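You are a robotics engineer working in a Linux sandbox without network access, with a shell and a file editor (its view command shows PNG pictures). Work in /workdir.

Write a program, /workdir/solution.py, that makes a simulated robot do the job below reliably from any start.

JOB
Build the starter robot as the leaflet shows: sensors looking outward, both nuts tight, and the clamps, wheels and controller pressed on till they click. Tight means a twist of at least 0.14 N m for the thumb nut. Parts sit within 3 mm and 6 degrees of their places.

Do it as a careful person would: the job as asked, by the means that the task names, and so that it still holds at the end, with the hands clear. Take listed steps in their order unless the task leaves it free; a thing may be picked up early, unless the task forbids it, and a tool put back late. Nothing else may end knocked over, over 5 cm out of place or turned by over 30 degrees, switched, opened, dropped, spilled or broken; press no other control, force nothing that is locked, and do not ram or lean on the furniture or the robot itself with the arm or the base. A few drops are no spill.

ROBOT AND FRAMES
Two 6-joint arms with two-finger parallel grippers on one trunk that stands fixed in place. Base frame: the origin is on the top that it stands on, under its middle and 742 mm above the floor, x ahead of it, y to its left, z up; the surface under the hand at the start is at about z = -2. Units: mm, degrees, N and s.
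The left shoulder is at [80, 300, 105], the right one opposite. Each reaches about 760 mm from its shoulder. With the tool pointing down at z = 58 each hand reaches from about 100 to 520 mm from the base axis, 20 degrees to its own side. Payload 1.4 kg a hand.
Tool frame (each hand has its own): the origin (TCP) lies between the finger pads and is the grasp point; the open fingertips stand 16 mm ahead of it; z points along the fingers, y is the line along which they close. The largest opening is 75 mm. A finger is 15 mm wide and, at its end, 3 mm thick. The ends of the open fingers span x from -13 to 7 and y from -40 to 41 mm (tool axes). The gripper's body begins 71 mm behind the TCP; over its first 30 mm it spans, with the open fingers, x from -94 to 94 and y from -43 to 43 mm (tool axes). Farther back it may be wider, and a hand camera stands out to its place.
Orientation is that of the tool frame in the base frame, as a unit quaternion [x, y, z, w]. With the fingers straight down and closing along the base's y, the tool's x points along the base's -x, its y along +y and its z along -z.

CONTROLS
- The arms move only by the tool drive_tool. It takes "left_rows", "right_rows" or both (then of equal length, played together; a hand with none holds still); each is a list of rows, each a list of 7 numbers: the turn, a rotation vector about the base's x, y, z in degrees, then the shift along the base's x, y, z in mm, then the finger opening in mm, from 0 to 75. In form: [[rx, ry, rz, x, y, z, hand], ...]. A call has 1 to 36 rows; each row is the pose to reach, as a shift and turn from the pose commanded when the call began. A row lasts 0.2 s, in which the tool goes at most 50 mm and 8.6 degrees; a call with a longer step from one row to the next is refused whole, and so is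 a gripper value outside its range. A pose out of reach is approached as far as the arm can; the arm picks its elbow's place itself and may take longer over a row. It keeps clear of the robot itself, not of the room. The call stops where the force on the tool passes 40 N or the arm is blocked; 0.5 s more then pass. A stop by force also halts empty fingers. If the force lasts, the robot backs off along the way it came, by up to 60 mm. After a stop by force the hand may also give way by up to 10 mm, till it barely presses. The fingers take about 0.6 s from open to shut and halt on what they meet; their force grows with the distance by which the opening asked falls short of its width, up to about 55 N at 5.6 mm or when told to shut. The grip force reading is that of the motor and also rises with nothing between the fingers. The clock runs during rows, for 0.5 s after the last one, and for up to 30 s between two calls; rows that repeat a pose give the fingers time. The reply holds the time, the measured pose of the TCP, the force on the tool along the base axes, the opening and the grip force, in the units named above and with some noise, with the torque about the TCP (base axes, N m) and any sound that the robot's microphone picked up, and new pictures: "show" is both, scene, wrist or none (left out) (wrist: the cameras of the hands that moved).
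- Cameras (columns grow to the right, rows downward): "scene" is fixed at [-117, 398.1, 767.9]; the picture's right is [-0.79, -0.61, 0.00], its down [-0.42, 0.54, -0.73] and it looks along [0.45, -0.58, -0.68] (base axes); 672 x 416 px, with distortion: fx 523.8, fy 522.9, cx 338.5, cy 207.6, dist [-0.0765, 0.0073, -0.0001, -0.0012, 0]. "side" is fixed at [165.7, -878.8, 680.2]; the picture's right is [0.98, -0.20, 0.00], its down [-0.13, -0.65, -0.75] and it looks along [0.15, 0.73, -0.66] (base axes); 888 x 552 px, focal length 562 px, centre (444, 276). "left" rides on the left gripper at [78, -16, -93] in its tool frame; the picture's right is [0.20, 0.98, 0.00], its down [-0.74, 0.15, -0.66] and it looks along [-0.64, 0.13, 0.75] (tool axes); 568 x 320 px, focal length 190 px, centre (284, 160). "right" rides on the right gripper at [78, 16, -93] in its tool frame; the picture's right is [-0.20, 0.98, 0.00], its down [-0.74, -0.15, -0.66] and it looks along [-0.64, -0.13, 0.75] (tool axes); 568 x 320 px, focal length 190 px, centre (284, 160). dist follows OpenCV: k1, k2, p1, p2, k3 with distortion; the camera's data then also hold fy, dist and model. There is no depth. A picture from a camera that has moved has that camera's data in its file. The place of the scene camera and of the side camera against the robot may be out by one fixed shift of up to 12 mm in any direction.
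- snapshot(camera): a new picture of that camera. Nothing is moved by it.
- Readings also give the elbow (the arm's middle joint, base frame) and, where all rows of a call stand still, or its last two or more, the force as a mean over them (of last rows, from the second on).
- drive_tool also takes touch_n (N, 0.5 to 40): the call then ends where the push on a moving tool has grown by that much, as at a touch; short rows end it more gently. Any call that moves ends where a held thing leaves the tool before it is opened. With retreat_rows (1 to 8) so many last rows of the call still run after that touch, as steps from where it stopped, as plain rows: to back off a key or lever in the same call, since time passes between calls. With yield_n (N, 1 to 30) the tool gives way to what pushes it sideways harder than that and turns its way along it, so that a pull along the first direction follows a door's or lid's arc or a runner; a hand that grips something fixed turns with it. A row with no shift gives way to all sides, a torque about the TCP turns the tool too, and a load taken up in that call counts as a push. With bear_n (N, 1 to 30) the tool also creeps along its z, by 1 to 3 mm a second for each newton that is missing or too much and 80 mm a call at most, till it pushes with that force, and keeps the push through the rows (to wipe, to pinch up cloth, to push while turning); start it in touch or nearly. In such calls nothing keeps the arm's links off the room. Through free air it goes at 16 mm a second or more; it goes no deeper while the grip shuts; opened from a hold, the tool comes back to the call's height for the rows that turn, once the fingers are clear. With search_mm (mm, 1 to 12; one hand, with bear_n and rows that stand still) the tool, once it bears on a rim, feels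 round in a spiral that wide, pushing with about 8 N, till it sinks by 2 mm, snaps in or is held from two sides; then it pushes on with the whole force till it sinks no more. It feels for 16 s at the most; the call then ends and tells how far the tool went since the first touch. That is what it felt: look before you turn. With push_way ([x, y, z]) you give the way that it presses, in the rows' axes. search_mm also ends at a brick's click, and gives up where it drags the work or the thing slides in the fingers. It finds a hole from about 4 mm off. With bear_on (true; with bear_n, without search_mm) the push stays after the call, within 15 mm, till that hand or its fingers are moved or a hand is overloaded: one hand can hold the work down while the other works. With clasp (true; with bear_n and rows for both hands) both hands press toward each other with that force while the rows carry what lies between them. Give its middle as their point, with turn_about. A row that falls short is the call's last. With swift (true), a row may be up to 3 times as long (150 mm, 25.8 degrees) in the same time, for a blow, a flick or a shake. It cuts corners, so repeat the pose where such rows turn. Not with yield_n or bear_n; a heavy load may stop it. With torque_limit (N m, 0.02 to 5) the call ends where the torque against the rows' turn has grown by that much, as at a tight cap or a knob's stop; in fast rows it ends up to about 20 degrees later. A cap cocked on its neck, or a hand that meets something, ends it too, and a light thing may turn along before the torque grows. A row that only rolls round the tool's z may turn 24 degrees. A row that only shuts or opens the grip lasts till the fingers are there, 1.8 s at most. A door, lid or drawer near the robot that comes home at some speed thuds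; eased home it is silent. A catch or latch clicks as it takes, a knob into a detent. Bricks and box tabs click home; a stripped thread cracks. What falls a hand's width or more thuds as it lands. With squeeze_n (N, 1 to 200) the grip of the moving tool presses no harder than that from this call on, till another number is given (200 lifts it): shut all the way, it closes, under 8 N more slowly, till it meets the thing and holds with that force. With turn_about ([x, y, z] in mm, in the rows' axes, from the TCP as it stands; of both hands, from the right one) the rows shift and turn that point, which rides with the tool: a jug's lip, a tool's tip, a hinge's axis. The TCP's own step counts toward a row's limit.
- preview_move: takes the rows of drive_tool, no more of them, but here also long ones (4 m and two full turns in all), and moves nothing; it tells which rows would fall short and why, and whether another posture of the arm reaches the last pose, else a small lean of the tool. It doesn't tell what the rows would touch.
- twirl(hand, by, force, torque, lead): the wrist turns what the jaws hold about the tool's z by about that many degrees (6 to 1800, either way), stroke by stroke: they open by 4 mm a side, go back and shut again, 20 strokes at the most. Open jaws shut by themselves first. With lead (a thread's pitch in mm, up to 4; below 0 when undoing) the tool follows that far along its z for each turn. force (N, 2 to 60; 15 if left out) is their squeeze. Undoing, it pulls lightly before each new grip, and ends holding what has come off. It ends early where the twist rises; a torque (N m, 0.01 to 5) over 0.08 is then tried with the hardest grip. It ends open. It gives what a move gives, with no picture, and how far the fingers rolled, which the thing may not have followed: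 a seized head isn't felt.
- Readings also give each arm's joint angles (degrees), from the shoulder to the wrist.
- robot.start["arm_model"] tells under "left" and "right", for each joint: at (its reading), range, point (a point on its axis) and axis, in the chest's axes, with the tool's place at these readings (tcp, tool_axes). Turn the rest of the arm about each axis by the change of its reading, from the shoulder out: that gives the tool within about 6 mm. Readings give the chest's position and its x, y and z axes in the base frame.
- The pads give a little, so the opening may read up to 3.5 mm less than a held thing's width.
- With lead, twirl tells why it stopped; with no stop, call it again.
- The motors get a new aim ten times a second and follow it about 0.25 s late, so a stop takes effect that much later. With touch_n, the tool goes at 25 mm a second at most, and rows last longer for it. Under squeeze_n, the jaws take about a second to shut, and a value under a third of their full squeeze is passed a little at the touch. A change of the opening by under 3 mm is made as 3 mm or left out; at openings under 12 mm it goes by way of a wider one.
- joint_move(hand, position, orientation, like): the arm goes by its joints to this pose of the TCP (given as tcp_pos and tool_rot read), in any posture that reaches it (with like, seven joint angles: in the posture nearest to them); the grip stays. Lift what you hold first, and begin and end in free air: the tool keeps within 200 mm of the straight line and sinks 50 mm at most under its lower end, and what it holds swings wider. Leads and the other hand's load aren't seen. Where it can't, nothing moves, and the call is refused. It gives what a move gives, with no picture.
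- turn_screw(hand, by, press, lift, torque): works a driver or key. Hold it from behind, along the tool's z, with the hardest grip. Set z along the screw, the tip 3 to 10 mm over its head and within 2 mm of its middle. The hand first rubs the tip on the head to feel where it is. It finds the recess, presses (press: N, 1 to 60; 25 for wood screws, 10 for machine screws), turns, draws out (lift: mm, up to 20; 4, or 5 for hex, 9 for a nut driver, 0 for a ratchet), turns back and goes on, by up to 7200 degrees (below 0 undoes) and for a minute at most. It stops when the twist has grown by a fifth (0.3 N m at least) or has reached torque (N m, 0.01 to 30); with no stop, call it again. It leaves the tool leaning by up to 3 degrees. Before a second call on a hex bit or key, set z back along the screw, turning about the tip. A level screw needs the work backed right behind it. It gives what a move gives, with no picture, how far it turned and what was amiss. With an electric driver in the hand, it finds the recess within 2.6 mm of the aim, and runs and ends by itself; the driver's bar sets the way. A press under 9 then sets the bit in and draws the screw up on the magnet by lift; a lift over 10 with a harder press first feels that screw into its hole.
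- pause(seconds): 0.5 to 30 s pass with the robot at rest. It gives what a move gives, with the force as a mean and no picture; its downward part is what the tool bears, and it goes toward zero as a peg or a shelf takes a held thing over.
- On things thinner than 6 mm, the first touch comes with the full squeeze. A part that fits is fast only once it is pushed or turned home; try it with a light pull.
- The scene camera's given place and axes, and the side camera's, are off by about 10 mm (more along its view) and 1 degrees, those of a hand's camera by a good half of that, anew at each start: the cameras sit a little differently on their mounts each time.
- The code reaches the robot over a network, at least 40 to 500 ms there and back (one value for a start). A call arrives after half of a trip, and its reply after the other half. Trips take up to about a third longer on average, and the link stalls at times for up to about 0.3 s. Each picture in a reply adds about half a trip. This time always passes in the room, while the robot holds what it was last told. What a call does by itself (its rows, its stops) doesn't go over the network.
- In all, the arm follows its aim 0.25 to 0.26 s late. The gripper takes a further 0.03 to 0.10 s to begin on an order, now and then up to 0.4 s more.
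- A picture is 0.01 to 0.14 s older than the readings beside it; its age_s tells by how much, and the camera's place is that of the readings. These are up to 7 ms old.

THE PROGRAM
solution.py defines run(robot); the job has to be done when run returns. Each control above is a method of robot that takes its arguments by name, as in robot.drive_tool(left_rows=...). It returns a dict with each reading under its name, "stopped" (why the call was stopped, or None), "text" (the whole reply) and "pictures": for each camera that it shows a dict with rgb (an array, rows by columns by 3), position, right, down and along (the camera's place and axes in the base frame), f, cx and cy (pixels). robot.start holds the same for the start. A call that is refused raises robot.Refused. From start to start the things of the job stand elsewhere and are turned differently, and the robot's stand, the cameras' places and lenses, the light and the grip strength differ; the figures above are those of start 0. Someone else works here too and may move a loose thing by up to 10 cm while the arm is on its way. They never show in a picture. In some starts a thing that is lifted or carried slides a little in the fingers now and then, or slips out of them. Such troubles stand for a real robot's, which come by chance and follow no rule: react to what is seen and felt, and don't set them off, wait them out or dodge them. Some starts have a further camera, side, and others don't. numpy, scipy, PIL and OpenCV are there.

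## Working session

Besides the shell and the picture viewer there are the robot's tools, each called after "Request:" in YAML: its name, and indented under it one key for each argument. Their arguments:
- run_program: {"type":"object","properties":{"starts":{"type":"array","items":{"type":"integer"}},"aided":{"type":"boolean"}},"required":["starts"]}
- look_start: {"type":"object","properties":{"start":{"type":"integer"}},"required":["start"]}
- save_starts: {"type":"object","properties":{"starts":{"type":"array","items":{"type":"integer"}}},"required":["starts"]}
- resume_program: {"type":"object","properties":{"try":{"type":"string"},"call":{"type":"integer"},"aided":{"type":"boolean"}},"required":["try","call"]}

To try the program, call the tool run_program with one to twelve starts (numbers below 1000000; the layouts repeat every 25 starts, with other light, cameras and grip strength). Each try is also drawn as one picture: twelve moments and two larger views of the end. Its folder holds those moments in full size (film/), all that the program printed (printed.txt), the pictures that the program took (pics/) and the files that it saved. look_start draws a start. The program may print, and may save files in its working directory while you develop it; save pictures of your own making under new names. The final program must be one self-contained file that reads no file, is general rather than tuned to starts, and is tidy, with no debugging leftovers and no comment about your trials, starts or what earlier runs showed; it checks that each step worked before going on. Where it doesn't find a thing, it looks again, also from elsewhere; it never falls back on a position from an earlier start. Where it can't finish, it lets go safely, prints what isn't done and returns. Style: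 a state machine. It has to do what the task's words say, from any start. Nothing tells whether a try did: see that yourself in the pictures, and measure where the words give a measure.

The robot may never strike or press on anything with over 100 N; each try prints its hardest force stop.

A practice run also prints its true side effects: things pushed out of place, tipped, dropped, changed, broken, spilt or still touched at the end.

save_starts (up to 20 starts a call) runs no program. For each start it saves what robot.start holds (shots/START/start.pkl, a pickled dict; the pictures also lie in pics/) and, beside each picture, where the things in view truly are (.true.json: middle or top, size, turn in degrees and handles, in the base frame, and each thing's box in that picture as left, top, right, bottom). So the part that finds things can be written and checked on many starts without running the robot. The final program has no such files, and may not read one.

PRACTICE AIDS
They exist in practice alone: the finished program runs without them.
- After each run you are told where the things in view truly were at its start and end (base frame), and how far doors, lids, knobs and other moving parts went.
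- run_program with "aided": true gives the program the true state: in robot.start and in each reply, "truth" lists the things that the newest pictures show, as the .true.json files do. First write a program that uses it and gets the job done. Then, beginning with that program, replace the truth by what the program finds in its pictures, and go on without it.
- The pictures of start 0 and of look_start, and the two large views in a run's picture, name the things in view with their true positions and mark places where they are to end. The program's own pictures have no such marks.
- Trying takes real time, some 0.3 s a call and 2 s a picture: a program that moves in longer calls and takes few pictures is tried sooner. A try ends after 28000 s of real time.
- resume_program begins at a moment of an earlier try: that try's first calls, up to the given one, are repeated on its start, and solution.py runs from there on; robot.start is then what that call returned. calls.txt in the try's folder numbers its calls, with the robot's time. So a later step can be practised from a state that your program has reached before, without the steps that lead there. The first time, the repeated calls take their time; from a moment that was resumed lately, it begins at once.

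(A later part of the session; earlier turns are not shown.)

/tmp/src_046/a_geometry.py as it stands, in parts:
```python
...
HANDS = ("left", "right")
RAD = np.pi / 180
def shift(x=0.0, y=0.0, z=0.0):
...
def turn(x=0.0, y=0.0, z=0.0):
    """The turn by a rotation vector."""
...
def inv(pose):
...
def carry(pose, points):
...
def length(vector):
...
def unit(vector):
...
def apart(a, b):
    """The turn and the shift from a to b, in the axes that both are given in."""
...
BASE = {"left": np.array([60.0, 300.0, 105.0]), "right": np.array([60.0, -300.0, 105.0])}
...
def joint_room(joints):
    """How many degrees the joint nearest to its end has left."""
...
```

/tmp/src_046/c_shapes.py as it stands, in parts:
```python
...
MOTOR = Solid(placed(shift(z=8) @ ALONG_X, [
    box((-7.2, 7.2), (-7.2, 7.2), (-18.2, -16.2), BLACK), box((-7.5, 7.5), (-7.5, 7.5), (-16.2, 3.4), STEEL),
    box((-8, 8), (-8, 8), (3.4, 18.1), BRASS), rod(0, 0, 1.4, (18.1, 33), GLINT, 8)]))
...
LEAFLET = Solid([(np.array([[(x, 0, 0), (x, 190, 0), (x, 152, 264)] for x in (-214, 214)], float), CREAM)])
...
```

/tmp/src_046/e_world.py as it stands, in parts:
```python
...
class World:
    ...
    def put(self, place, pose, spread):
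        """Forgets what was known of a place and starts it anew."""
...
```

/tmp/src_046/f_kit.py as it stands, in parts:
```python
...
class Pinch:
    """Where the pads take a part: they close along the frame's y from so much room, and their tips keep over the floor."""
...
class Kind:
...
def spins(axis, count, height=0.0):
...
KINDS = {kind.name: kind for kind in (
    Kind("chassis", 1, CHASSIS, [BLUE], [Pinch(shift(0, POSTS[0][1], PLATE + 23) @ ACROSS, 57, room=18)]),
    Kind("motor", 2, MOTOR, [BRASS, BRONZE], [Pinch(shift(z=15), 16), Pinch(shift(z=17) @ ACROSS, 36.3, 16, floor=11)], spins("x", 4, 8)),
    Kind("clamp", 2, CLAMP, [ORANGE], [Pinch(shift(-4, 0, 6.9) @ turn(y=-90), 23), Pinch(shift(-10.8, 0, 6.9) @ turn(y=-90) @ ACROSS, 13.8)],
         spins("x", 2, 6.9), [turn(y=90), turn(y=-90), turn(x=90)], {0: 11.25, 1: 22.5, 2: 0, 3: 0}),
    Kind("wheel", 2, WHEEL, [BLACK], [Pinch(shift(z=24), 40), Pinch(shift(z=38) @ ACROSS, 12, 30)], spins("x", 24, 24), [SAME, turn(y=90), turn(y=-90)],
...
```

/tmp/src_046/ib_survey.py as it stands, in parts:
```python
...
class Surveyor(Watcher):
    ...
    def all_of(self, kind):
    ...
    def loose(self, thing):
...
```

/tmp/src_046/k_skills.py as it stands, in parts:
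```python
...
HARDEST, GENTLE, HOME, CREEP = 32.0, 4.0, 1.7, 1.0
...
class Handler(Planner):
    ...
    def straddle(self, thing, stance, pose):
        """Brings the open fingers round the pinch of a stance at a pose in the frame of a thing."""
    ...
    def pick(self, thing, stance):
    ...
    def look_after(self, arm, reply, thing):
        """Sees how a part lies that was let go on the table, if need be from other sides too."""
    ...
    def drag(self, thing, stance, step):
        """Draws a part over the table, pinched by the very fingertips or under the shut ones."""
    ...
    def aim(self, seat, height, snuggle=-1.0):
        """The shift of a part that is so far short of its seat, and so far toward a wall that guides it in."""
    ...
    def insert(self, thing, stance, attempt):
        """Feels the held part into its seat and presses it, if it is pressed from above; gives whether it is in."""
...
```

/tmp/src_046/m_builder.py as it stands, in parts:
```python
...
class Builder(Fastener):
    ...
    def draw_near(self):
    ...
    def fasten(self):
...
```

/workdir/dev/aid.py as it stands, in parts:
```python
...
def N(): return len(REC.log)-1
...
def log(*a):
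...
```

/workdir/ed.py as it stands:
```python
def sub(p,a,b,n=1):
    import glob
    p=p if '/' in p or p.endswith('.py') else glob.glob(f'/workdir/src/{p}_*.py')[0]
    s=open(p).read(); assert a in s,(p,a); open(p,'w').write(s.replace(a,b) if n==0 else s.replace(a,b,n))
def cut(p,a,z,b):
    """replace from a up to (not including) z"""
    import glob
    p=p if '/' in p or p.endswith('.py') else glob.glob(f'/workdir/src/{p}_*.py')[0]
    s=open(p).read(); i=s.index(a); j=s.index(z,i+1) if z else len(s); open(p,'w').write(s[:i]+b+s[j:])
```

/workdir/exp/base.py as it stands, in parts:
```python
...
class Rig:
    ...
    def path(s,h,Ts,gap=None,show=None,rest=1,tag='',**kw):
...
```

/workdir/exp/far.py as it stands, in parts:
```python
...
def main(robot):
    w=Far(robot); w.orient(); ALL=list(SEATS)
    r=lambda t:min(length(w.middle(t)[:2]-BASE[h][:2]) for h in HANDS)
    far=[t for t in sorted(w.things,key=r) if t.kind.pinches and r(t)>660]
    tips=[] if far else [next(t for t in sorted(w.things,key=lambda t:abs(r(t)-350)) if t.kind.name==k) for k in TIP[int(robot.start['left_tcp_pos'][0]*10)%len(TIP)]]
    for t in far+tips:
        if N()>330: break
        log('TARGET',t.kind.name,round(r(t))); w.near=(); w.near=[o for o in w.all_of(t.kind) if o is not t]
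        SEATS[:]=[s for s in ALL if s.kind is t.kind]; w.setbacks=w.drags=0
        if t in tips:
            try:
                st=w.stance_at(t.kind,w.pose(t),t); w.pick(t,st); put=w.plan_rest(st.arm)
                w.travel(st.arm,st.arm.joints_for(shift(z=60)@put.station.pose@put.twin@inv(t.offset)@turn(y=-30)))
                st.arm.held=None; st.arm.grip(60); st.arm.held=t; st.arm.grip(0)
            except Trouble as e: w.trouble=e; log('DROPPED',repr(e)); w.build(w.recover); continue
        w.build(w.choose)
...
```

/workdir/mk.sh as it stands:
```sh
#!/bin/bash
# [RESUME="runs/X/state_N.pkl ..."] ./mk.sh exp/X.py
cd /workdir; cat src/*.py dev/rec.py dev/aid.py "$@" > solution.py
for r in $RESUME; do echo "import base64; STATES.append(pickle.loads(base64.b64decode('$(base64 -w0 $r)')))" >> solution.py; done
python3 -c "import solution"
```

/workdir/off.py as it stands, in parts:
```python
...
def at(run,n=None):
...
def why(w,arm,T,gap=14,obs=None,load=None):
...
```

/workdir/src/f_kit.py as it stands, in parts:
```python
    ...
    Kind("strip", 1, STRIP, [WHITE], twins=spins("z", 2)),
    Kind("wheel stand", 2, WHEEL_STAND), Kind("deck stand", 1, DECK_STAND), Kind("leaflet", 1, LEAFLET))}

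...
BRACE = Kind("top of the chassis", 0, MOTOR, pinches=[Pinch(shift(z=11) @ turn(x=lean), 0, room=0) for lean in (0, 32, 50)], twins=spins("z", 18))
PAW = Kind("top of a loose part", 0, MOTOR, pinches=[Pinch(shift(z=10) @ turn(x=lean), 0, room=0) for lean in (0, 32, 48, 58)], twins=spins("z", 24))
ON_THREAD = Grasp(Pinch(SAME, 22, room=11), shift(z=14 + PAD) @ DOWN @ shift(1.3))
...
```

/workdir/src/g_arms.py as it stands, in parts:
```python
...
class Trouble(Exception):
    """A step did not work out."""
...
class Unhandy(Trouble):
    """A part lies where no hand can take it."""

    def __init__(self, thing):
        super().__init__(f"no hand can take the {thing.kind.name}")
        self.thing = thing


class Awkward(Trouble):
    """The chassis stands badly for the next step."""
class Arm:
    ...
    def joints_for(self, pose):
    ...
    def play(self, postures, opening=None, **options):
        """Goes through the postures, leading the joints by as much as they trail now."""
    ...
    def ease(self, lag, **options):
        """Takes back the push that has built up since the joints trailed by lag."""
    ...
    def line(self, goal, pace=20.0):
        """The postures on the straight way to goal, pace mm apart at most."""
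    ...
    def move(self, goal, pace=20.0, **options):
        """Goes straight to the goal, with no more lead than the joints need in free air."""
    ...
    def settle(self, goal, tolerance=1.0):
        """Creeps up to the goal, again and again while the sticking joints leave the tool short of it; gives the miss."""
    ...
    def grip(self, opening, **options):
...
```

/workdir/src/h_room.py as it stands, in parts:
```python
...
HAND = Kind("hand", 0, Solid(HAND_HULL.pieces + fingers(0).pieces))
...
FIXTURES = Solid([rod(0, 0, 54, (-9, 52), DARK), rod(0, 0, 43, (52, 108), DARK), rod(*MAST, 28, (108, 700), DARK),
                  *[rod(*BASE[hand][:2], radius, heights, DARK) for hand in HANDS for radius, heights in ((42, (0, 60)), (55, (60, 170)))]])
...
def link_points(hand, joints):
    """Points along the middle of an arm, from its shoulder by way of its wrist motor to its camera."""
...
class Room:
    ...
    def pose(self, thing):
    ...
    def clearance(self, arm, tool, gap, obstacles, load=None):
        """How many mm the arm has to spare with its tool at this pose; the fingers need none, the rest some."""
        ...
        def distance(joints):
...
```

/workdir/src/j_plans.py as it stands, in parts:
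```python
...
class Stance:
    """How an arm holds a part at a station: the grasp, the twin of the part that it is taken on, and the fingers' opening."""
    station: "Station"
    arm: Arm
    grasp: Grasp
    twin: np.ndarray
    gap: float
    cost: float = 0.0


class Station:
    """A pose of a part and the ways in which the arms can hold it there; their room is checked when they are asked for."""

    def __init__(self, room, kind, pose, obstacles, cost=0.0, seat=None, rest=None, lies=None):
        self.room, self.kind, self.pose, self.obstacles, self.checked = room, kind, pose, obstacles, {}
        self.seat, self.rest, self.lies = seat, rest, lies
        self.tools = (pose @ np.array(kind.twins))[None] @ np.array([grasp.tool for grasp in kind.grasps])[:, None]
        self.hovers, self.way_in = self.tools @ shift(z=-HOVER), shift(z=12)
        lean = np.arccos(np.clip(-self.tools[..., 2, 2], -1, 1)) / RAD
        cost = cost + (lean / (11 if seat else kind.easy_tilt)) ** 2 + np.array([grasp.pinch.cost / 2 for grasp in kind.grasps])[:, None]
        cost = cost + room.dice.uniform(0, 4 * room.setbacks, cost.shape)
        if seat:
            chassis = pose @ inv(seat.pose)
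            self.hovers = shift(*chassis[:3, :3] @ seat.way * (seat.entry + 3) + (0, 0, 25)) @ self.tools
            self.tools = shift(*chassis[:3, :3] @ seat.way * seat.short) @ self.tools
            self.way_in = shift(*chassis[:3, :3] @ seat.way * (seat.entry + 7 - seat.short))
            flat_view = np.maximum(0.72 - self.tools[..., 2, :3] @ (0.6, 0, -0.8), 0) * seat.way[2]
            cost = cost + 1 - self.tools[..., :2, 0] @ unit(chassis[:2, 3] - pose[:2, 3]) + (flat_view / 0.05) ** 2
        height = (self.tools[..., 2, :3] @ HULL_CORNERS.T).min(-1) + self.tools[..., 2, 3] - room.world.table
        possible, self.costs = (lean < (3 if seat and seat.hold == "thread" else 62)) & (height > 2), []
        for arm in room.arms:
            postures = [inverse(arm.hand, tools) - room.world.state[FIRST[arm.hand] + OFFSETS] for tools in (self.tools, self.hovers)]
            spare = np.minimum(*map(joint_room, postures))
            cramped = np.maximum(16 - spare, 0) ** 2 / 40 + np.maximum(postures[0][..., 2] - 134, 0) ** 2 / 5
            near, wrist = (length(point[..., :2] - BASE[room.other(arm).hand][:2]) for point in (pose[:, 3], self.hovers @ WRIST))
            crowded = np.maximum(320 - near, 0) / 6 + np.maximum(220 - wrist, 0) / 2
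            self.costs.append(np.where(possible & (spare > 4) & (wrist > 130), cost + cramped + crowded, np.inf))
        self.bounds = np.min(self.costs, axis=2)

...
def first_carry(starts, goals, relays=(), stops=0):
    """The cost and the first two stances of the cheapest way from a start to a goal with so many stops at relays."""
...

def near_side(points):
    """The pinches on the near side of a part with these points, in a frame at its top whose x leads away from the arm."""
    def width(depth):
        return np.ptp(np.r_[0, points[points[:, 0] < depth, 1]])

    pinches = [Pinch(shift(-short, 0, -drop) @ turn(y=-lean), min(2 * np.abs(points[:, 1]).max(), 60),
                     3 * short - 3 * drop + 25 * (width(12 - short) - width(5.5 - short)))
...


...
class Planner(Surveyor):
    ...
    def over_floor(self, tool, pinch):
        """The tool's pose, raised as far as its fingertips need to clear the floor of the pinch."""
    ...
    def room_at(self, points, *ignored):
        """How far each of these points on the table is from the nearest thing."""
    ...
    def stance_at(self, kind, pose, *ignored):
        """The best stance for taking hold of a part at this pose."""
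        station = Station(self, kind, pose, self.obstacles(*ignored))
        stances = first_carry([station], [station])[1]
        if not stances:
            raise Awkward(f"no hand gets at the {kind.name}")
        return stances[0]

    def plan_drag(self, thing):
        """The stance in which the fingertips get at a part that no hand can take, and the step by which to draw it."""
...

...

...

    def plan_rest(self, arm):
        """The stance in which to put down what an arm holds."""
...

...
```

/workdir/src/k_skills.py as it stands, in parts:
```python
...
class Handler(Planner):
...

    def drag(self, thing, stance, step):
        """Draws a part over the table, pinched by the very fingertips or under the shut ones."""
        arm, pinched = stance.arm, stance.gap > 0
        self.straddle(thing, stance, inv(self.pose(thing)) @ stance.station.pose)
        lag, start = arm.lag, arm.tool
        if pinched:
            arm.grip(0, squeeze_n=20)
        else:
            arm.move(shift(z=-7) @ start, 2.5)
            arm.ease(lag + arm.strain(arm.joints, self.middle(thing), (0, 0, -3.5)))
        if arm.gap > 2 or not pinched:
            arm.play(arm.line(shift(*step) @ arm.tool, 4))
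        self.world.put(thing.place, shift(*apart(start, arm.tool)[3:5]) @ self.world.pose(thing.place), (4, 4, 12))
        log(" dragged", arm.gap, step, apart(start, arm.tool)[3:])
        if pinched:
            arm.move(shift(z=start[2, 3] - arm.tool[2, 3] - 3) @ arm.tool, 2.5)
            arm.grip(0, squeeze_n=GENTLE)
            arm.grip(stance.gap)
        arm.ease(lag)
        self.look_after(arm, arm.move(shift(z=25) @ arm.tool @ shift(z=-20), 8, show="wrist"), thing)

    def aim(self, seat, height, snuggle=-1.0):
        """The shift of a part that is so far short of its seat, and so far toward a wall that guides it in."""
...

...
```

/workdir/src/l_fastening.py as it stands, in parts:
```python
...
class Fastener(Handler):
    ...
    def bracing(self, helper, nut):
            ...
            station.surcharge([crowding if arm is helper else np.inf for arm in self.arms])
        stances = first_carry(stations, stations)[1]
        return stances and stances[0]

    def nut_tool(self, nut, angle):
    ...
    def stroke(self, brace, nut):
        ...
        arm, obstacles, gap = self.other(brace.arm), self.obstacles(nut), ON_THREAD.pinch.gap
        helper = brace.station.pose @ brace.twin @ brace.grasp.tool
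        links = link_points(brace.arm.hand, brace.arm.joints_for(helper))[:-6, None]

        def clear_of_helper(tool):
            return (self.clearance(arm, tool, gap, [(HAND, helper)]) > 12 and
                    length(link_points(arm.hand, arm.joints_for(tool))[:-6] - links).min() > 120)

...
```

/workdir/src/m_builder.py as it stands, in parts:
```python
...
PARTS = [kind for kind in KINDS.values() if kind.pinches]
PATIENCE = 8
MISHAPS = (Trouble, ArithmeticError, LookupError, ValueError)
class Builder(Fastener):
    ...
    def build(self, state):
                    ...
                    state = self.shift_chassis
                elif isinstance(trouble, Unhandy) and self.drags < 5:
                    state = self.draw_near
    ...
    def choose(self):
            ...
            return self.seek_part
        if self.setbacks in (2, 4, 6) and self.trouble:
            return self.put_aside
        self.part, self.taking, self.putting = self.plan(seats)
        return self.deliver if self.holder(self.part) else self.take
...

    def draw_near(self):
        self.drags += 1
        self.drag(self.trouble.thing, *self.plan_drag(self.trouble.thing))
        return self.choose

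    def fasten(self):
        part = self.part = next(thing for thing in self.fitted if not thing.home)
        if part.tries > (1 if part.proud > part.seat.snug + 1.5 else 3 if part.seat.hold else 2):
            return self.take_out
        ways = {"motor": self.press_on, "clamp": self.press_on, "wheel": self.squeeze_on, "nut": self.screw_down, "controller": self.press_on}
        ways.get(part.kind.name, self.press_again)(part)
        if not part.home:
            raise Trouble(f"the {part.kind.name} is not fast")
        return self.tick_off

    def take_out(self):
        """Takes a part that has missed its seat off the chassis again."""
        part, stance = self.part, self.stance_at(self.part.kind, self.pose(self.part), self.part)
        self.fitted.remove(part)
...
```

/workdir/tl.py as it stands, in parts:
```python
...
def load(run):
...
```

```bash
cd /workdir && python3 - <<'EOF'
import sys; sys.path.insert(0,'/workdir')
from ed import *
sub('f','''PAW = Kind("top of a loose part", 0, MOTOR, pinches=[Pinch(shift(z=10) @ turn(x=lean), 0, room=0) for lean in (0, 32, 48, 58)], twins=spins("z", 24))''',
'''RAKE = Kind("far side of a part", 0, MOTOR, twins=spins("z", 36), easy_tilt=30,
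            pinches=[Pinch(turn(x=lean) @ shift(y=gap / 2), gap, gap / 6, room=0) for gap in (0, 72) for lean in (16, 30, 44, 56, 66)])''')
sub('j','else 62))','else 42 + kind.easy_tilt))')
cut('j','    def plan_drag(self, thing):','    def plan_rest(self, arm):','''    def drag_cost(self, thing, step):
        """How far from the arms and how near to tall things a part gets by this step, and how close it passes others."""
        points, over = carry(self.pose(thing), thing.kind.skeleton), self.middle(thing)[None] + step + (0, 0, 100)
        tall = min(FIXTURES.distance(over, 150), LEAFLET.distance(carry(inv(self.pose(self.leaflet)), over), 150))
        rooms = self.room_at(np.vstack(np.linspace(points, points + step, 6)), thing).reshape(6, -1).min(1)
        return max(length(over - list(BASE.values())).min(), 500) - tall - min(rooms[-1], 25) + 3 * np.maximum(6 - rooms, 0).sum()

    def tip_pinch(self, thing, obstacles):
        """The stance in which the very fingertips pinch the near side of a part, or None."""
        points, stations = carry(self.pose(thing), thing.kind.skeleton), []
        for hand, slant in itertools.product(HANDS, (0, -12, 12, -25, 25)):
            x, y, _ = self.middle(thing) - BASE[hand]
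            top = shift(*self.middle(thing)[:2], points[:, 2].max()) @ turn(z=np.arctan2(y, x) / RAD + slant)
            stations.append(Station(self, near_side(carry(inv(top), points)), top, obstacles))
        return best_stance(stations)

    def rake(self, thing, step, obstacles):
        """The stance in which a fingertip stands behind a part so as to push it along this step, or None."""
        points, middle = carry(self.pose(thing), thing.kind.skeleton), self.middle(thing)
        rim = middle * (1, 1, 0) + unit(step) * ((points - middle) @ unit(step)).min()
        spots = (8, self.world.table + 6), (17, self.world.table + 6), (11, points[:, 2].max() - 3)
        return best_stance([Station(self, RAKE, shift(*rim - behind * unit(step)) @ shift(z=height), obstacles + [(thing.kind, self.pose(thing))], 8 * index)
                            for index, (behind, height) in enumerate(spots)])

    def plan_drag(self, thing, boldness):
        """A stance in which to draw or rake a part that no hand can take, so many mm nearer to the leaflet than usual, and the step."""
        aside = shift(-boldness * np.sign(carry(inv(self.pose(self.leaflet)), self.middle(thing))[0]), boldness)
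        obstacles = [(kind, pose @ aside if kind.solid is LEAFLET else pose) for kind, pose in self.obstacles(thing)]
        pinch = self.drags % 4 and self.tip_pinch(thing, obstacles)
        steps = [carry(turn(z=angle), (reach, 0, 0)) for angle in range(0, 360, 20) for reach in ((22, 42, 85) if pinch else (40,))]
        for step in sorted(steps, key=lambda step: self.drag_cost(thing, step))[:len(steps) if pinch else 6]:
            if stance := pinch or self.rake(thing, step, obstacles):
                arm, end = stance.arm, shift(*step) @ self.over_floor(stance.tool, stance.grasp.pinch)
                if joint_room(arm.joints_for(end)) > 3 and self.clearance(arm, end, stance.gap, obstacles) > -1:
                    return stance, step
        return None

''')
sub('j','''    cost: float = 0.0


class Station''','''    cost: float = 0.0

    @property
    def tool(self):
        return self.station.pose @ self.twin @ self.grasp.tool


class Station''')
sub('j','''def near_side(points):''','''def best_stance(stations):
    """The cheapest stance at any of these stations, or None."""
    while np.isfinite((station := min(stations, key=lambda station: station.bounds.min())).bounds.min()):
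        if stances := settle(station, station):
            return stances[0]
    return None


def near_side(points):''')
sub('j','''        station = Station(self, kind, pose, self.obstacles(*ignored))
        stances = first_carry([station], [station])[1]
        if not stances:
            raise Awkward(f"no hand gets at the {kind.name}")
        return stances[0]
''','''        if stance := best_stance([Station(self, kind, pose, self.obstacles(*ignored))]):
            return stance
        raise Awkward(f"no hand gets at the {kind.name}")
''')
sub('l','''        stances = first_carry(stations, stations)[1]
        return stances and stances[0]
''','''        return best_stance(stations)
''')
sub('l','''        helper = brace.station.pose @ brace.twin @ brace.grasp.tool
        links = link_points(brace.arm.hand, brace.arm.joints_for(helper))[:-6, None]''','''        links = link_points(brace.arm.hand, brace.arm.joints_for(brace.tool))[:-6, None]''')
sub('l','[(HAND, helper)]','[(HAND, brace.tool)]')
EOF
cat > t_dr.py <<'EOF'
from off import *
for a in sys.argv[1:]:
  run,kind,*rest=a.split(':'); w,L=at(run); w.setbacks=0; w.drags=1
  thing=max([t for t in w.all_of(KINDS[kind]) if w.loose(t)],key=lambda t:min(length(w.middle(t)-BASE[h]) for h in HANDS))
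  if rest: w.all_of(KINDS['deck'])[0].kind=KINDS['deck stand']
  for it in range(6):
    if best_stance([Station(w,thing.kind,w.pose(thing),w.obstacles(thing))]): print('can take'); break
    for b in (0,8,15,21):
        t0=time.time(); r=w.plan_drag(thing,b)
        print(a,w.middle(thing),b,round(time.time()-t0),r and (r[0].station.kind.name[:4],r[0].gap,round(r[0].cost),r[0].tool[:3,2],r[0].arm.joints_for(r[0].tool).round()[2:],r[1]))
        if r: break
    if not r: break
    w.world.put(thing.place,shift(*r[1])@w.world.pose(thing.place),2)
EOF
time python3 t_dr.py 046_start14:sensor 046_start49:battery 046_start49:clamp:x
```

```text
046_start14:sensor [726.3 -71.1  13.4] 0 6 None
046_start14:sensor [726.3 -71.1  13.4] 8 6 None
046_start14:sensor [726.3 -71.1  13.4] 15 6 None
046_start14:sensor [726.3 -71.1  13.4] 21 6 None
046_start49:battery [717.8 -35.5  -1.8] 0 4 ('far ', 72, 25, array([ 0.8,  0.4, -0.4]), array([ 30.,   2., -10.,  79.]), array([-37.6,  13.7,   0. ]))
046_start49:battery [680.3 -21.8  -1.8] 0 5 ('far ', 0, 22, array([ 0.7, -0. , -0.7]), array([29., 31., 19., 89.]), array([-37.6, -13.7,   0. ]))
can take
046_start49:clamp:x [ 753.9 -298.7   -2.4] 0 5 None
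046_start49:clamp:x [ 753.9 -298.7   -2.4] 8 5 None
046_start49:clamp:x [ 753.9 -298.7   -2.4] 15 5 None
046_start49:clamp:x [ 753.9 -298.7   -2.4] 21 5 None
real	0m55.286s
user	0m55.282s
sys	0m0.144s
```

```bash
cd /workdir && cat > t_dr4.py <<'EOF'
from off import *
for a in sys.argv[2:]:
  run,kind,*rest=a.split(':'); w,L=at(run); w.setbacks=0; w.drags=1; boldness=float(sys.argv[1])
  thing=max([t for t in w.all_of(KINDS[kind]) if w.loose(t)],key=lambda t:min(length(w.middle(t)-BASE[h]) for h in HANDS))
  if rest: w.all_of(KINDS['deck'])[0].kind=KINDS['deck stand']
  print(carry(inv(w.pose(w.leaflet)), w.middle(thing)))
  aside = shift(-boldness * np.sign(carry(inv(w.pose(w.leaflet)), w.middle(thing))[0]), boldness)
  obstacles = [(kind, pose @ aside if kind.solid is LEAFLET else pose) for kind, pose in w.obstacles(thing)]
  for ang in range(80,300,20):
    step=carry(turn(z=ang),(40,0,0)); s=w.rake(thing,step,obstacles); e=s and shift(*step)@w.over_floor(s.tool,s.grasp.pinch)
    print(ang,round(w.drag_cost(thing,step)),s and (s.gap,round(s.cost),s.tool[:3,2],s.arm.joints_for(s.tool).round()[2:],round(joint_room(s.arm.joints_for(e))),why(w,s.arm,e,s.gap,obstacles)))
EOF
time python3 t_dr4.py 15 046_start14:sensor 046_start49:clamp:x
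```

```text
[252.8  88.6  14. ]
80 815 (72, 11, array([ 0.7,  0.6, -0.5]), array([ 37.,  11., -25.,  57.]), -2, (2.6, [('leaflet', -14.3)]))
100 812 (72, 14, array([ 0.7,  0.6, -0.4]), array([ 47.,  -1., -25.,  55.]), 32, (2.6, [('leaflet', -20.6)]))
120 805 (72, 11, array([ 0.7,  0.6, -0.4]), array([ 42.,   1., -24.,  55.]), 37, (2.6, [('leaflet', -22.0)]))
140 794 (72, 11, array([ 0.7,  0.6, -0.4]), array([ 37.,   3., -24.,  76.]), 41, (2.6, [('leaflet', -4.3)]))
160 780 (72, 29, array([ 0.8,  0.5, -0.4]), array([ 39.,  -1., -21.,  93.]), 24, (13.9, [('leaflet', -0.1), ('spacer', 0.5)]))
180 766 None
200 753 None
220 743 None
240 736 None
260 735 None
280 738 None
[-276.8    6.7    6.9]
80 728 None
100 715 None
120 707 None
140 704 None
160 707 None
180 717 None
200 731 None
220 738 None
240 737 (72, 33, array([ 0.8, -0.4, -0.5]), array([24., 23., 27., 73.]), 35, (2.7, [('leaflet', -19.5), ('deck stand', -6.7)]))
260 737 (72, 18, array([ 0.8, -0.4, -0.5]), array([33., 18., 27., 74.]), 30, (2.6, [('leaflet', -13.3), ('deck stand', -6.8)]))
280 737 (72, 15, array([ 0.7, -0.6, -0.5]), array([44., 15., 41., 99.]), 22, (2.6, [('leaflet', -24.4)]))
real	0m16.802s
user	0m16.783s
sys	0m0.139s
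```

```bash
cd /workdir && cat > t_dr4.py <<'EOF'
from off import *
for a in sys.argv[2:]:
  run,kind,*rest=a.split(':'); w,L=at(run); w.setbacks=0; w.drags=1; boldness=float(sys.argv[1])
  thing=max([t for t in w.all_of(KINDS[kind]) if w.loose(t)],key=lambda t:min(length(w.middle(t)-BASE[h]) for h in HANDS))
  w.all_of(KINDS['deck'])[0].kind=KINDS['deck stand']; w.things=[t for t in w.things if t is thing or not t.kind.pinches or t.seat or t is w.chassis]
  print(carry(inv(w.pose(w.leaflet)), w.middle(thing)))
  aside = shift(-boldness * np.sign(carry(inv(w.pose(w.leaflet)), w.middle(thing))[0]), boldness)
  obstacles = [(kind, pose @ aside if kind.solid is LEAFLET else pose) for kind, pose in w.obstacles(thing)]
  for ang in eval(rest[0]):
   step=carry(turn(z=ang),(40,0,0)); points, middle = carry(w.pose(thing), thing.kind.skeleton), w.middle(thing)
   rim = middle * (1, 1, 0) + unit(step) * ((points - middle) @ unit(step)).min()
   for behind,height,low in ((8, w.world.table + 6,0),(8, points[:, 2].max() - 7,0),(8, points[:, 2].max() - 1,6)):
    s=best_stance([Station(w, RAKE, shift(*rim - behind * unit(step)) @ shift(z=height), obstacles + [(thing.kind, shift(z=-low)@w.pose(thing))])]); e=s and shift(*step)@w.over_floor(s.tool,s.grasp.pinch)
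    if s: print(ang,round(height),low,round(w.drag_cost(thing,step)),s and (s.gap,round(s.cost),s.tool[:3,2],s.arm.joints_for(s.tool).round()[2:],round(joint_room(s.arm.joints_for(e))),why(w,s.arm,e,s.gap,obstacles)))
EOF
time python3 t_dr4.py 15 "046_start14:sensor:range(200,330,20)" "046_start49:clamp:range(60,200,20)"
```

```text
[252.8  88.6  14. ]
260 26 6 735 (0, 10, array([ 0.6,  0.7, -0.4]), array([ 37.,   1., -30.,  68.]), 34, (0.7, []))
280 26 6 738 (0, 5, array([ 0.6,  0.7, -0.4]), array([ 37.,   4., -32.,  71.]), 20, (3.2, []))
300 26 6 745 (0, 7, array([ 0.6,  0.7, -0.4]), array([ 43.,   1., -32.,  71.]), 4, (3.2, []))
320 26 6 755 (0, 8, array([ 0.6,  0.7, -0.4]), array([ 47.,  -1., -33.,  70.]), -3, (3.2, []))
[-276.8    6.7    6.9]
real	0m14.264s
user	0m14.284s
sys	0m0.127s
```

```bash
cd /workdir && cat src/*.py > /tmp/s.py && python3 -m py_compile /tmp/s.py && grep -n "def plan_drag" -A16 src/j_plans.py && for s in 25 29 38; do grep -n "plan deck" runs/046_start$s/dbg.txt | head -1; done; python3 - <<'EOF'
import json,glob
for f in glob.glob('/workdir/shots/49/pics/*scene*.true.json'):
    j=json.load(open(f)); j=j if isinstance(j,list) else j.get('things',j)
    for t in j: print({k:v for k,v in t.items() if k!='box'})
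EOF
```

```text
271:    def plan_drag(self, thing, boldness):
272-        """A stance in which to draw or rake a part that no hand can take, so many mm nearer to the leaflet than usual, and the step."""
273-        aside = shift(-boldness * np.sign(carry(inv(self.pose(self.leaflet)), self.middle(thing))[0]), boldness)
274-        obstacles = [(kind, pose @ aside if kind.solid is LEAFLET else pose) for kind, pose in self.obstacles(thing)]
275-        pinch = self.drags % 4 and self.tip_pinch(thing, obstacles)
276-        steps = [carry(turn(z=angle), (reach, 0, 0)) for angle in range(0, 360, 20) for reach in ((22, 42, 85) if pinch else (40,))]
277-        for step in sorted(steps, key=lambda step: self.drag_cost(thing, step))[:len(steps) if pinch else 6]:
278-            if stance := pinch or self.rake(thing, step, obstacles):
279-                arm, end = stance.arm, shift(*step) @ self.over_floor(stance.tool, stance.grasp.pinch)
280-                if joint_room(arm.joints_for(end)) > 3 and self.clearance(arm, end, stance.gap, obstacles) > -1:
281-                    return stance, step
282-        return None
283-
284-    def plan_rest(self, arm):
285-        """The stance in which to put down what an arm holds."""
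286-        stances = first_carry([InHand(arm)], [put for put, _ in self.relays(arm.held.kind)])[1]
287-        if not stances:
243:645 plan deck 3 right [405.4  21.9] [ 330.3 -201.3] [-11, -11]
217:602 plan deck 4 left [546.8 318.6] [414.1 205.3] [-11, -11]
195:556 plan deck 21 left [635.6 240.4] [410. 525.] [-34, -34]
{'name': 'robot chassis', 'centre': [421.0, -188.0, 15.0], 'size': [92.0, 119.0, 49.0], 'yaw': -3.0, 'tilt': 0, 'foot_top_z': [-10.0, 39.0]}
{'name': 'square motor', 'centre': [521.0, -76.0, -2.0], 'size': [16.0, 16.0, 51.0], 'yaw': 22.0, 'tilt': 90, 'foot_top_z': [-10.0, 6.0]}
{'name': 'square motor', 'centre': [324.0, 6.0, -2.0], 'size': [16.0, 16.0, 51.0], 'yaw': -7.0, 'tilt': 90, 'foot_top_z': [-10.0, 6.0]}
{'name': 'spacer', 'centre': [486.0, 46.0, 2.0], 'size': [12.0, 12.0, 24.0], 'yaw': -83.0, 'tilt': 0, 'foot_top_z': [-10.0, 14.0]}
{'name': 'spacer', 'centre': [380.0, -14.0, 2.0], 'size': [12.0, 12.0, 24.0], 'yaw': -160.0, 'tilt': 0, 'foot_top_z': [-10.0, 14.0]}
{'name': 'spacer', 'centre': [436.0, -15.0, 2.0], 'size': [12.0, 12.0, 24.0], 'yaw': -101.0, 'tilt': 0, 'foot_top_z': [-10.0, 14.0]}
{'name': 'spacer', 'centre': [287.0, 140.0, 2.0], 'size': [12.0, 12.0, 24.0], 'yaw': -40.0, 'tilt': 0, 'foot_top_z': [-10.0, 14.0]}
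{'name': 'deck board', 'centre': [665.0, -222.0, 7.0], 'size': [84.0, 56.0, 10.0], 'yaw': 144.0, 'tilt': 0, 'foot_top_z': [2.0, 12.0]}
{'name': 'yellow battery', 'centre': [718.0, -43.0, -2.0], 'size': [44.0, 22.0, 15.0], 'yaw': -55.0, 'tilt': 0, 'foot_top_z': [-10.0, 5.0]}
{'name': 'wall sensor', 'centre': [137.0, -14.0, 4.0], 'size': [18.0, 14.0, 28.0], 'yaw': -85.0, 'tilt': 0, 'foot_top_z': [-10.0, 18.0]}
{'name': 'wall sensor', 'centre': [436.0, -54.0, 4.0], 'size': [18.0, 14.0, 28.0], 'yaw': 133.0, 'tilt': 0, 'foot_top_z': [-10.0, 18.0]}
{'name': 'wall sensor', 'centre': [322.0, -129.0, 4.0], 'size': [18.0, 14.0, 28.0], 'yaw': -149.0, 'tilt': 0, 'foot_top_z': [-10.0, 18.0]}
{'name': 'motor clamp', 'centre': [752.0, -304.0, -3.0], 'size': [14.0, 23.0, 19.0], 'yaw': -142.0, 'tilt': 90, 'foot_top_z': [-10.0, 4.0]}
{'name': 'drive wheel', 'centre': [648.0, 9.0, 14.0], 'size': [40.0, 40.0, 12.0], 'yaw': 163.0, 'tilt': 90, 'foot_top_z': [-6.0, 34.0]}
{'name': 'thumb nut', 'centre': [584.0, -113.0, -2.0], 'size': [22.0, 22.0, 15.0], 'yaw': 42.0, 'tilt': 0, 'foot_top_z': [-10.0, 5.0]}
{'name': 'motor clamp', 'centre': [274.0, -175.0, -3.0], 'size': [14.0, 23.0, 19.0], 'yaw': 112.0, 'tilt': 90, 'foot_top_z': [-10.0, 4.0]}
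```

```bash
cd /workdir && python3 vp.py 1.3 100 046_start25:405,22:660-1600:2 046_start29:547,319:620-1250:1 046_start38:636,240:566-1050:1 && echo ok
```

```text
ok
```

View /tmp/m.png

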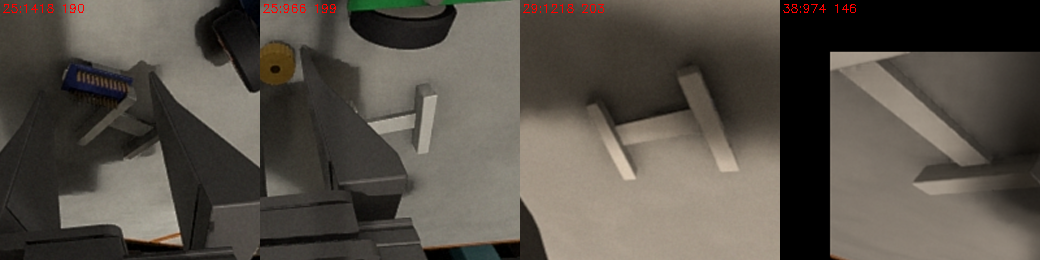

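```bash
cd /workdir && cat > t_dr4.py <<'EOF'
from off import *
run,kind='046_start49','clamp'; w,L=at(run); w.setbacks=0; w.drags=1
thing=max([t for t in w.all_of(KINDS[kind]) if w.loose(t)],key=lambda t:min(length(w.middle(t)-BASE[h]) for h in HANDS))
w.all_of(KINDS['deck'])[0].kind=KINDS['deck stand']; obstacles=w.obstacles(thing); arm=w.arms[1]
for ang in (100,140,180):
   step=carry(turn(z=ang),(40,0,0)); points, middle = carry(w.pose(thing), thing.kind.skeleton), w.middle(thing)
   rim = middle * (1, 1, 0) + unit(step) * ((points - middle) @ unit(step)).min()
   for behind,height in ((6, w.world.table + 7),(4, points[:, 2].max() - 1),(-12, points[:, 2].max() - 1)):
    s=Station(w, RAKE, shift(*rim - behind * unit(step)) @ shift(z=height), obstacles); res=[]
    for i,tw in np.argwhere(np.isfinite(s.costs[1])):
        p=RAKE.grasps[i].pinch; T=w.over_floor(s.tools[i,tw],p)
        f=lambda name:min(w.clearance(arm,X,p.gap,[o for o in w.obstacles() if o[0].name==name]) for X in (T,s.hovers[i,tw]))
        res.append((f('leaflet'),f('deck stand'),f('clamp'),p.gap,T))
    for r in sorted(res,key=lambda r:-r[0])[:2]: print(ang,behind,round(height-w.world.table),len(res),np.round(r[:4]),r[4][:3,2],arm.joints_for(r[4]).round()[2:])
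EOF
time python3 t_dr4.py
```

```text
100 6 7 205 [-32.  -7.  -1.  72.] [ 0.8 -0.4 -0.5] [40. 14. 23. 71.]
100 6 7 205 [-36.   3.  -2.  72.] [ 0.7 -0.6 -0.4] [47.  6. 41. 89.]
100 4 13 261 [-29.  -8.  -4.  72.] [ 0.8 -0.2 -0.6] [  34.   20.   17. -104.]
100 4 13 261 [-30.  -5.  -2.  72.] [ 0.8 -0.4 -0.5] [40. 14. 23. 71.]
100 -12 13 272 [-21.  -8.  -3.  72.] [ 0.8 -0.2 -0.6] [  35.   20.   18. -103.]
100 -12 13 272 [-22.  -5.  -3.  72.] [ 0.8 -0.4 -0.5] [41. 14. 25. 72.]
140 6 7 166 [-22.  -5.  -3.  72.] [ 0.8 -0.4 -0.5] [25. 22. 24. 71.]
140 6 7 166 [-28.   3.  -4.  72.] [ 0.7 -0.6 -0.4] [36. 12. 42. 90.]
140 4 13 226 [-22.  -4.  -3.  72.] [ 0.8 -0.4 -0.5] [27. 21. 24. 71.]
140 4 13 226 [-27.   6.  -3.  72.] [ 0.7 -0.6 -0.4] [37. 12. 42. 90.]
140 -12 13 270 [-19.  -8.  -3.  72.] [ 0.8 -0.2 -0.6] [  34.   21.   18. -103.]
140 -12 13 270 [-20.  -4.  -3.  72.] [ 0.8 -0.4 -0.5] [41. 14. 25. 72.]
180 6 7 144 [-20.   3.  -4.  72.] [ 0.7 -0.6 -0.4] [24. 18. 43. 90.]
180 6 7 144 [-21.  -7.  -2.  72.] [ 0.8 -0.2 -0.5] [27. 18. 15. 65.]
180 4 13 191 [-17.  -8.  -4.  72.] [ 0.8 -0.1 -0.6] [  34.   19.    8. -111.]
180 4 13 191 [-19.  -5.  -3.  72.] [ 0.8 -0.2 -0.5] [30. 17. 15. 65.]
180 -12 13 267 [-18.  -8.  -3.  72.] [ 0.8 -0.2 -0.6] [  32.   22.   18. -103.]
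180 -12 13 267 [-20.  -3.  -2.  72.] [ 0.8 -0.4 -0.5] [39. 15. 25. 72.]
real	0m8.190s
user	0m8.329s
sys	0m0.060s
```

```bash
cd /workdir && python3 - <<'EOF'
import sys; sys.path.insert(0,'/workdir')
from ed import *
cut('j','    def rake(self, thing, step, obstacles):','    def plan_rest(self, arm):','''    def rake(self, thing, step, obstacles):
        """The stance in which a fingertip stands behind a part so as to push it along this step, or None."""
        points, middle = carry(self.pose(thing), thing.kind.skeleton), self.middle(thing)
        rim = middle * (1, 1, 0) + unit(step) * ((points - middle) @ unit(step)).min()
        spots = (8, self.world.table + 6), (17, self.world.table + 6), (8, points[:, 2].max() - 1)
        return best_stance([Station(self, RAKE, shift(*rim - behind * unit(step)) @ shift(z=height), obstacles, 8 * index)
                            for index, (behind, height) in enumerate(spots)])

    def plan_drag(self, thing, boldness):
        """A stance in which to draw or rake a part that no hand can take, and the step, or None; boldness cuts the margins by so many mm."""
        aside = shift(-boldness * np.sign(carry(inv(self.pose(self.leaflet)), self.middle(thing))[0]), boldness)

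        def obstacles(*ignored):
            return [(kind, pose @ aside if kind.solid is LEAFLET else shift(z=-boldness / 3) @ pose) for kind, pose in self.obstacles(*ignored)]

        pinch = self.drags % 4 and self.tip_pinch(thing, obstacles(thing))
        steps = [carry(turn(z=angle), (reach, 0, 0)) for angle in range(0, 360, 20) for reach in ((22, 42, 85) if pinch else (40,))]
        for step in sorted(steps, key=lambda step: self.drag_cost(thing, step))[:len(steps) if pinch else 6]:
            stance = pinch or self.rake(thing, step, obstacles())
            for share in (1, 0.7) * bool(stance):
                arm, end = stance.arm, shift(*share * step) @ self.over_floor(stance.tool, stance.grasp.pinch)
                if joint_room(arm.joints_for(end)) > 3 and self.clearance(arm, end, stance.gap, obstacles(thing)) > -1:
                    return stance, share * step
        return None

''')
cut('k','    def drag(self, thing, stance, step):','    def aim(self, seat','''    def drag(self, thing, stance, step):
        """Draws a part over the table, pinched by the very fingertips or pushed by one of them."""
        arm, pinched = stance.arm, stance.station.kind is not RAKE
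        self.straddle(thing, stance, inv(self.pose(thing)) @ stance.station.pose)
        lag, start = arm.lag, arm.tool
        if pinched:
            arm.grip(0, squeeze_n=20)
        else:
            arm.move(shift(*3 * unit(step) - (0, 0, 4)) @ start, 2.5)
        if arm.gap > 2 or not pinched:
            arm.play(arm.line(shift(*step) @ arm.tool, 4))
        drawn = apart(start, arm.tool)[3:5] * (1 if pinched else 0.75)
        self.world.put(thing.place, shift(*drawn) @ self.world.pose(thing.place), (4, 4, 12))
        log(" dragged", pinched, arm.gap, step, apart(start, arm.tool)[3:])
        if pinched:
            arm.move(shift(z=start[2, 3] - arm.tool[2, 3] - 3) @ arm.tool, 2.5)
            arm.grip(0, squeeze_n=GENTLE)
            arm.grip(stance.gap)
        arm.ease(lag)
        self.look_after(arm, arm.move(shift(z=25) @ arm.tool @ shift(z=-20), 8, show="wrist"), thing)

''')
cut('m','    def draw_near(self):','    def fasten(self):','''    def draw_near(self):
        """Draws a part that no hand can take to a better place, or first takes away a part that lies next to it."""
        thing, self.drags = self.trouble.thing, self.drags + 1
        gaps = {other: length(self.middle(other) - self.middle(thing)) for other in self.things if self.loose(other) and other.kind.pinches}
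        for boldness in (0, 12, 18, 24):
            if way := self.plan_drag(thing, boldness):
                log("drag", thing.kind.name, self.middle(thing), boldness, way[0].gap, way[0].tool[:3, 2], way[0].station.pose[2, 3] - self.world.table)
                self.drag(thing, *way)
                return self.choose
            for other in sorted(gaps, key=gaps.get)[1:]:
                if gaps[other] < 160 and (stance := best_stance([Station(self, other.kind, self.pose(other), self.obstacles(other))])):
                    log("clear", other.kind.name)
                    self.pick(other, stance)
                    return self.put_aside
        self.drags = MOST_DRAGS
        raise Trouble(f"the {thing.kind.name} is out of reach")

''')
sub('m','PATIENCE = 8','PATIENCE, MOST_DRAGS = 8, 10')
sub('m','self.drags < 5','self.drags < MOST_DRAGS')
sub('m','''        if self.setbacks in (2, 4, 6) and self.trouble:
            return self.put_aside
''','''        if self.setbacks in (2, 4, 6) and self.trouble or any(arm.held and arm.held.kind is not seats[0].kind for arm in self.arms):
            return self.put_aside
''')
EOF
cat > t_dr.py <<'EOF'
from off import *
for a in sys.argv[1:]:
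  run,kind,*rest=a.split(':'); w,L=at(run); w.setbacks=0; w.drags=1
  thing=max([t for t in w.all_of(KINDS[kind]) if w.loose(t)],key=lambda t:min(length(w.middle(t)-BASE[h]) for h in HANDS))
  if rest: w.all_of(KINDS['deck'])[0].kind=KINDS['deck stand'];  w.things=[t for t in w.things if t is thing or not t.kind.pinches or t.seat or t is w.chassis]
  for it in range(6):
    if best_stance([Station(w,thing.kind,w.pose(thing),w.obstacles(thing))]): print('can take'); break
    for b in (0,12,18,24):
        t0=time.time(); r=w.plan_drag(thing,b)
        print(a,w.middle(thing),b,round(time.time()-t0),r and (r[0].station.kind.name[:4],r[0].gap,round(r[0].cost),r[0].tool[:3,2],r[0].arm.joints_for(r[0].tool).round()[2:],r[1]))
        if r: break
    if not r: break
    w.world.put(thing.place,shift(*0.8*r[1])@w.world.pose(thing.place),2)
EOF
time python3 t_dr.py 046_start14:sensor:x 046_start49:clamp:x
```

```text
046_start14:sensor:x [726.3 -71.1  13.4] 0 6 None
046_start14:sensor:x [726.3 -71.1  13.4] 12 6 None
046_start14:sensor:x [726.3 -71.1  13.4] 18 1 ('far ', 0, 23, array([ 0.7,  0.6, -0.4]), array([ 48.,  -4., -24.,  80.]), array([ -6.9, -39.4,   0. ]))
046_start14:sensor:x [ 720.8 -102.6   13.4] 0 7 None
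046_start14:sensor:x [ 720.8 -102.6   13.4] 12 1 ('near', np.float64(34.77531947902264), 8, array([ 0.7,  0.4, -0.6]), array([36., 23., -9., -6.]), array([-45.6, -38.2,   0. ]))
can take
046_start49:clamp:x [ 753.9 -298.7   -2.4] 0 5 None
046_start49:clamp:x [ 753.9 -298.7   -2.4] 12 5 None
046_start49:clamp:x [ 753.9 -298.7   -2.4] 18 5 None
046_start49:clamp:x [ 753.9 -298.7   -2.4] 24 4 None
real	0m43.223s
user	0m43.201s
sys	0m0.148s
```

```bash
cd /workdir && cat > t_dr4.py <<'EOF'
from off import *
run,kind='046_start49','clamp'; w,L=at(run); w.setbacks=0; w.drags=1
thing=max([t for t in w.all_of(KINDS[kind]) if w.loose(t)],key=lambda t:min(length(w.middle(t)-BASE[h]) for h in HANDS))
w.all_of(KINDS['deck'])[0].kind=KINDS['deck stand']
for boldness in (24,30):
  aside = shift(-boldness * np.sign(carry(inv(w.pose(w.leaflet)), w.middle(thing))[0]), boldness)
  ob=lambda *i:[(kind, pose @ aside if kind.solid is LEAFLET else shift(z=-boldness / 3) @ pose) for kind, pose in w.obstacles(*i)]
  for ang in range(80,220,20):
    step=carry(turn(z=ang),(40,0,0)); s=w.rake(thing,step,ob()); e=s and shift(*0.7*step)@w.over_floor(s.tool,s.grasp.pinch)
    print(ang,round(w.drag_cost(thing,step)),s and (s.gap,round(s.cost),s.tool[:3,2],s.arm.joints_for(s.tool).round()[2:],round(joint_room(s.arm.joints_for(e))),why(w,s.arm,e,s.gap,ob(thing))))
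EOF
time python3 t_dr4.py
```

```text
80 728 None
100 715 None
120 707 None
140 704 None
160 707 None
180 717 (72, 21, array([ 0.8, -0.5, -0.4]), array([34.,  8., 32., 83.]), 35, (2.6, [('leaflet', -10.1)]))
200 731 (72, 12, array([ 0.8, -0.2, -0.5]), array([30., 17., 15., 66.]), 39, (2.6, [('leaflet', -8.4), ('deck stand', 1.2)]))
80 728 None
100 715 None
120 707 (72, 26, array([ 0.8, -0.4, -0.5]), array([32., 18., 23., 71.]), 30, (4.7, []))
140 704 (72, 24, array([ 0.7, -0.6, -0.4]), array([25., 16., 41., 89.]), 28, (2.6, [('leaflet', -1.6)]))
160 707 (72, 13, array([ 0.7, -0.6, -0.4]), array([26., 17., 42., 90.]), 27, (2.6, [('leaflet', 1.5)]))
180 717 (72, 12, array([ 0.8, -0.2, -0.5]), array([25., 19., 15., 65.]), 38, (2.6, [('leaflet', -1.1)]))
200 731 (72, 10, array([ 0.9, -0.1, -0.5]), array([33., 13.,  5., 59.]), 41, (2.6, [('leaflet', -8.2)]))
real	0m9.382s
user	0m9.482s
sys	0m0.092s
```

```bash
cd /workdir && python3 - <<'EOF'
import sys; sys.path.insert(0,'/workdir')
from ed import *
sub('m','for boldness in (0, 12, 18, 24):','for boldness in (0, 12, 18, 24, 30):')
sub('exp/far.py',"if N()>330: break","if N()>300: break")
EOF
cat exp/lim.py; echo "LIMIT=380" > /tmp/lim3.py; ./mk.sh exp/far.py exp/lim.py /tmp/lim3.py && echo built
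```

```text
_choose=Builder.choose
def choose(s): return _choose(s) if N()<LIMIT else save(s)
Builder.choose=choose
LIMIT=120
built
```

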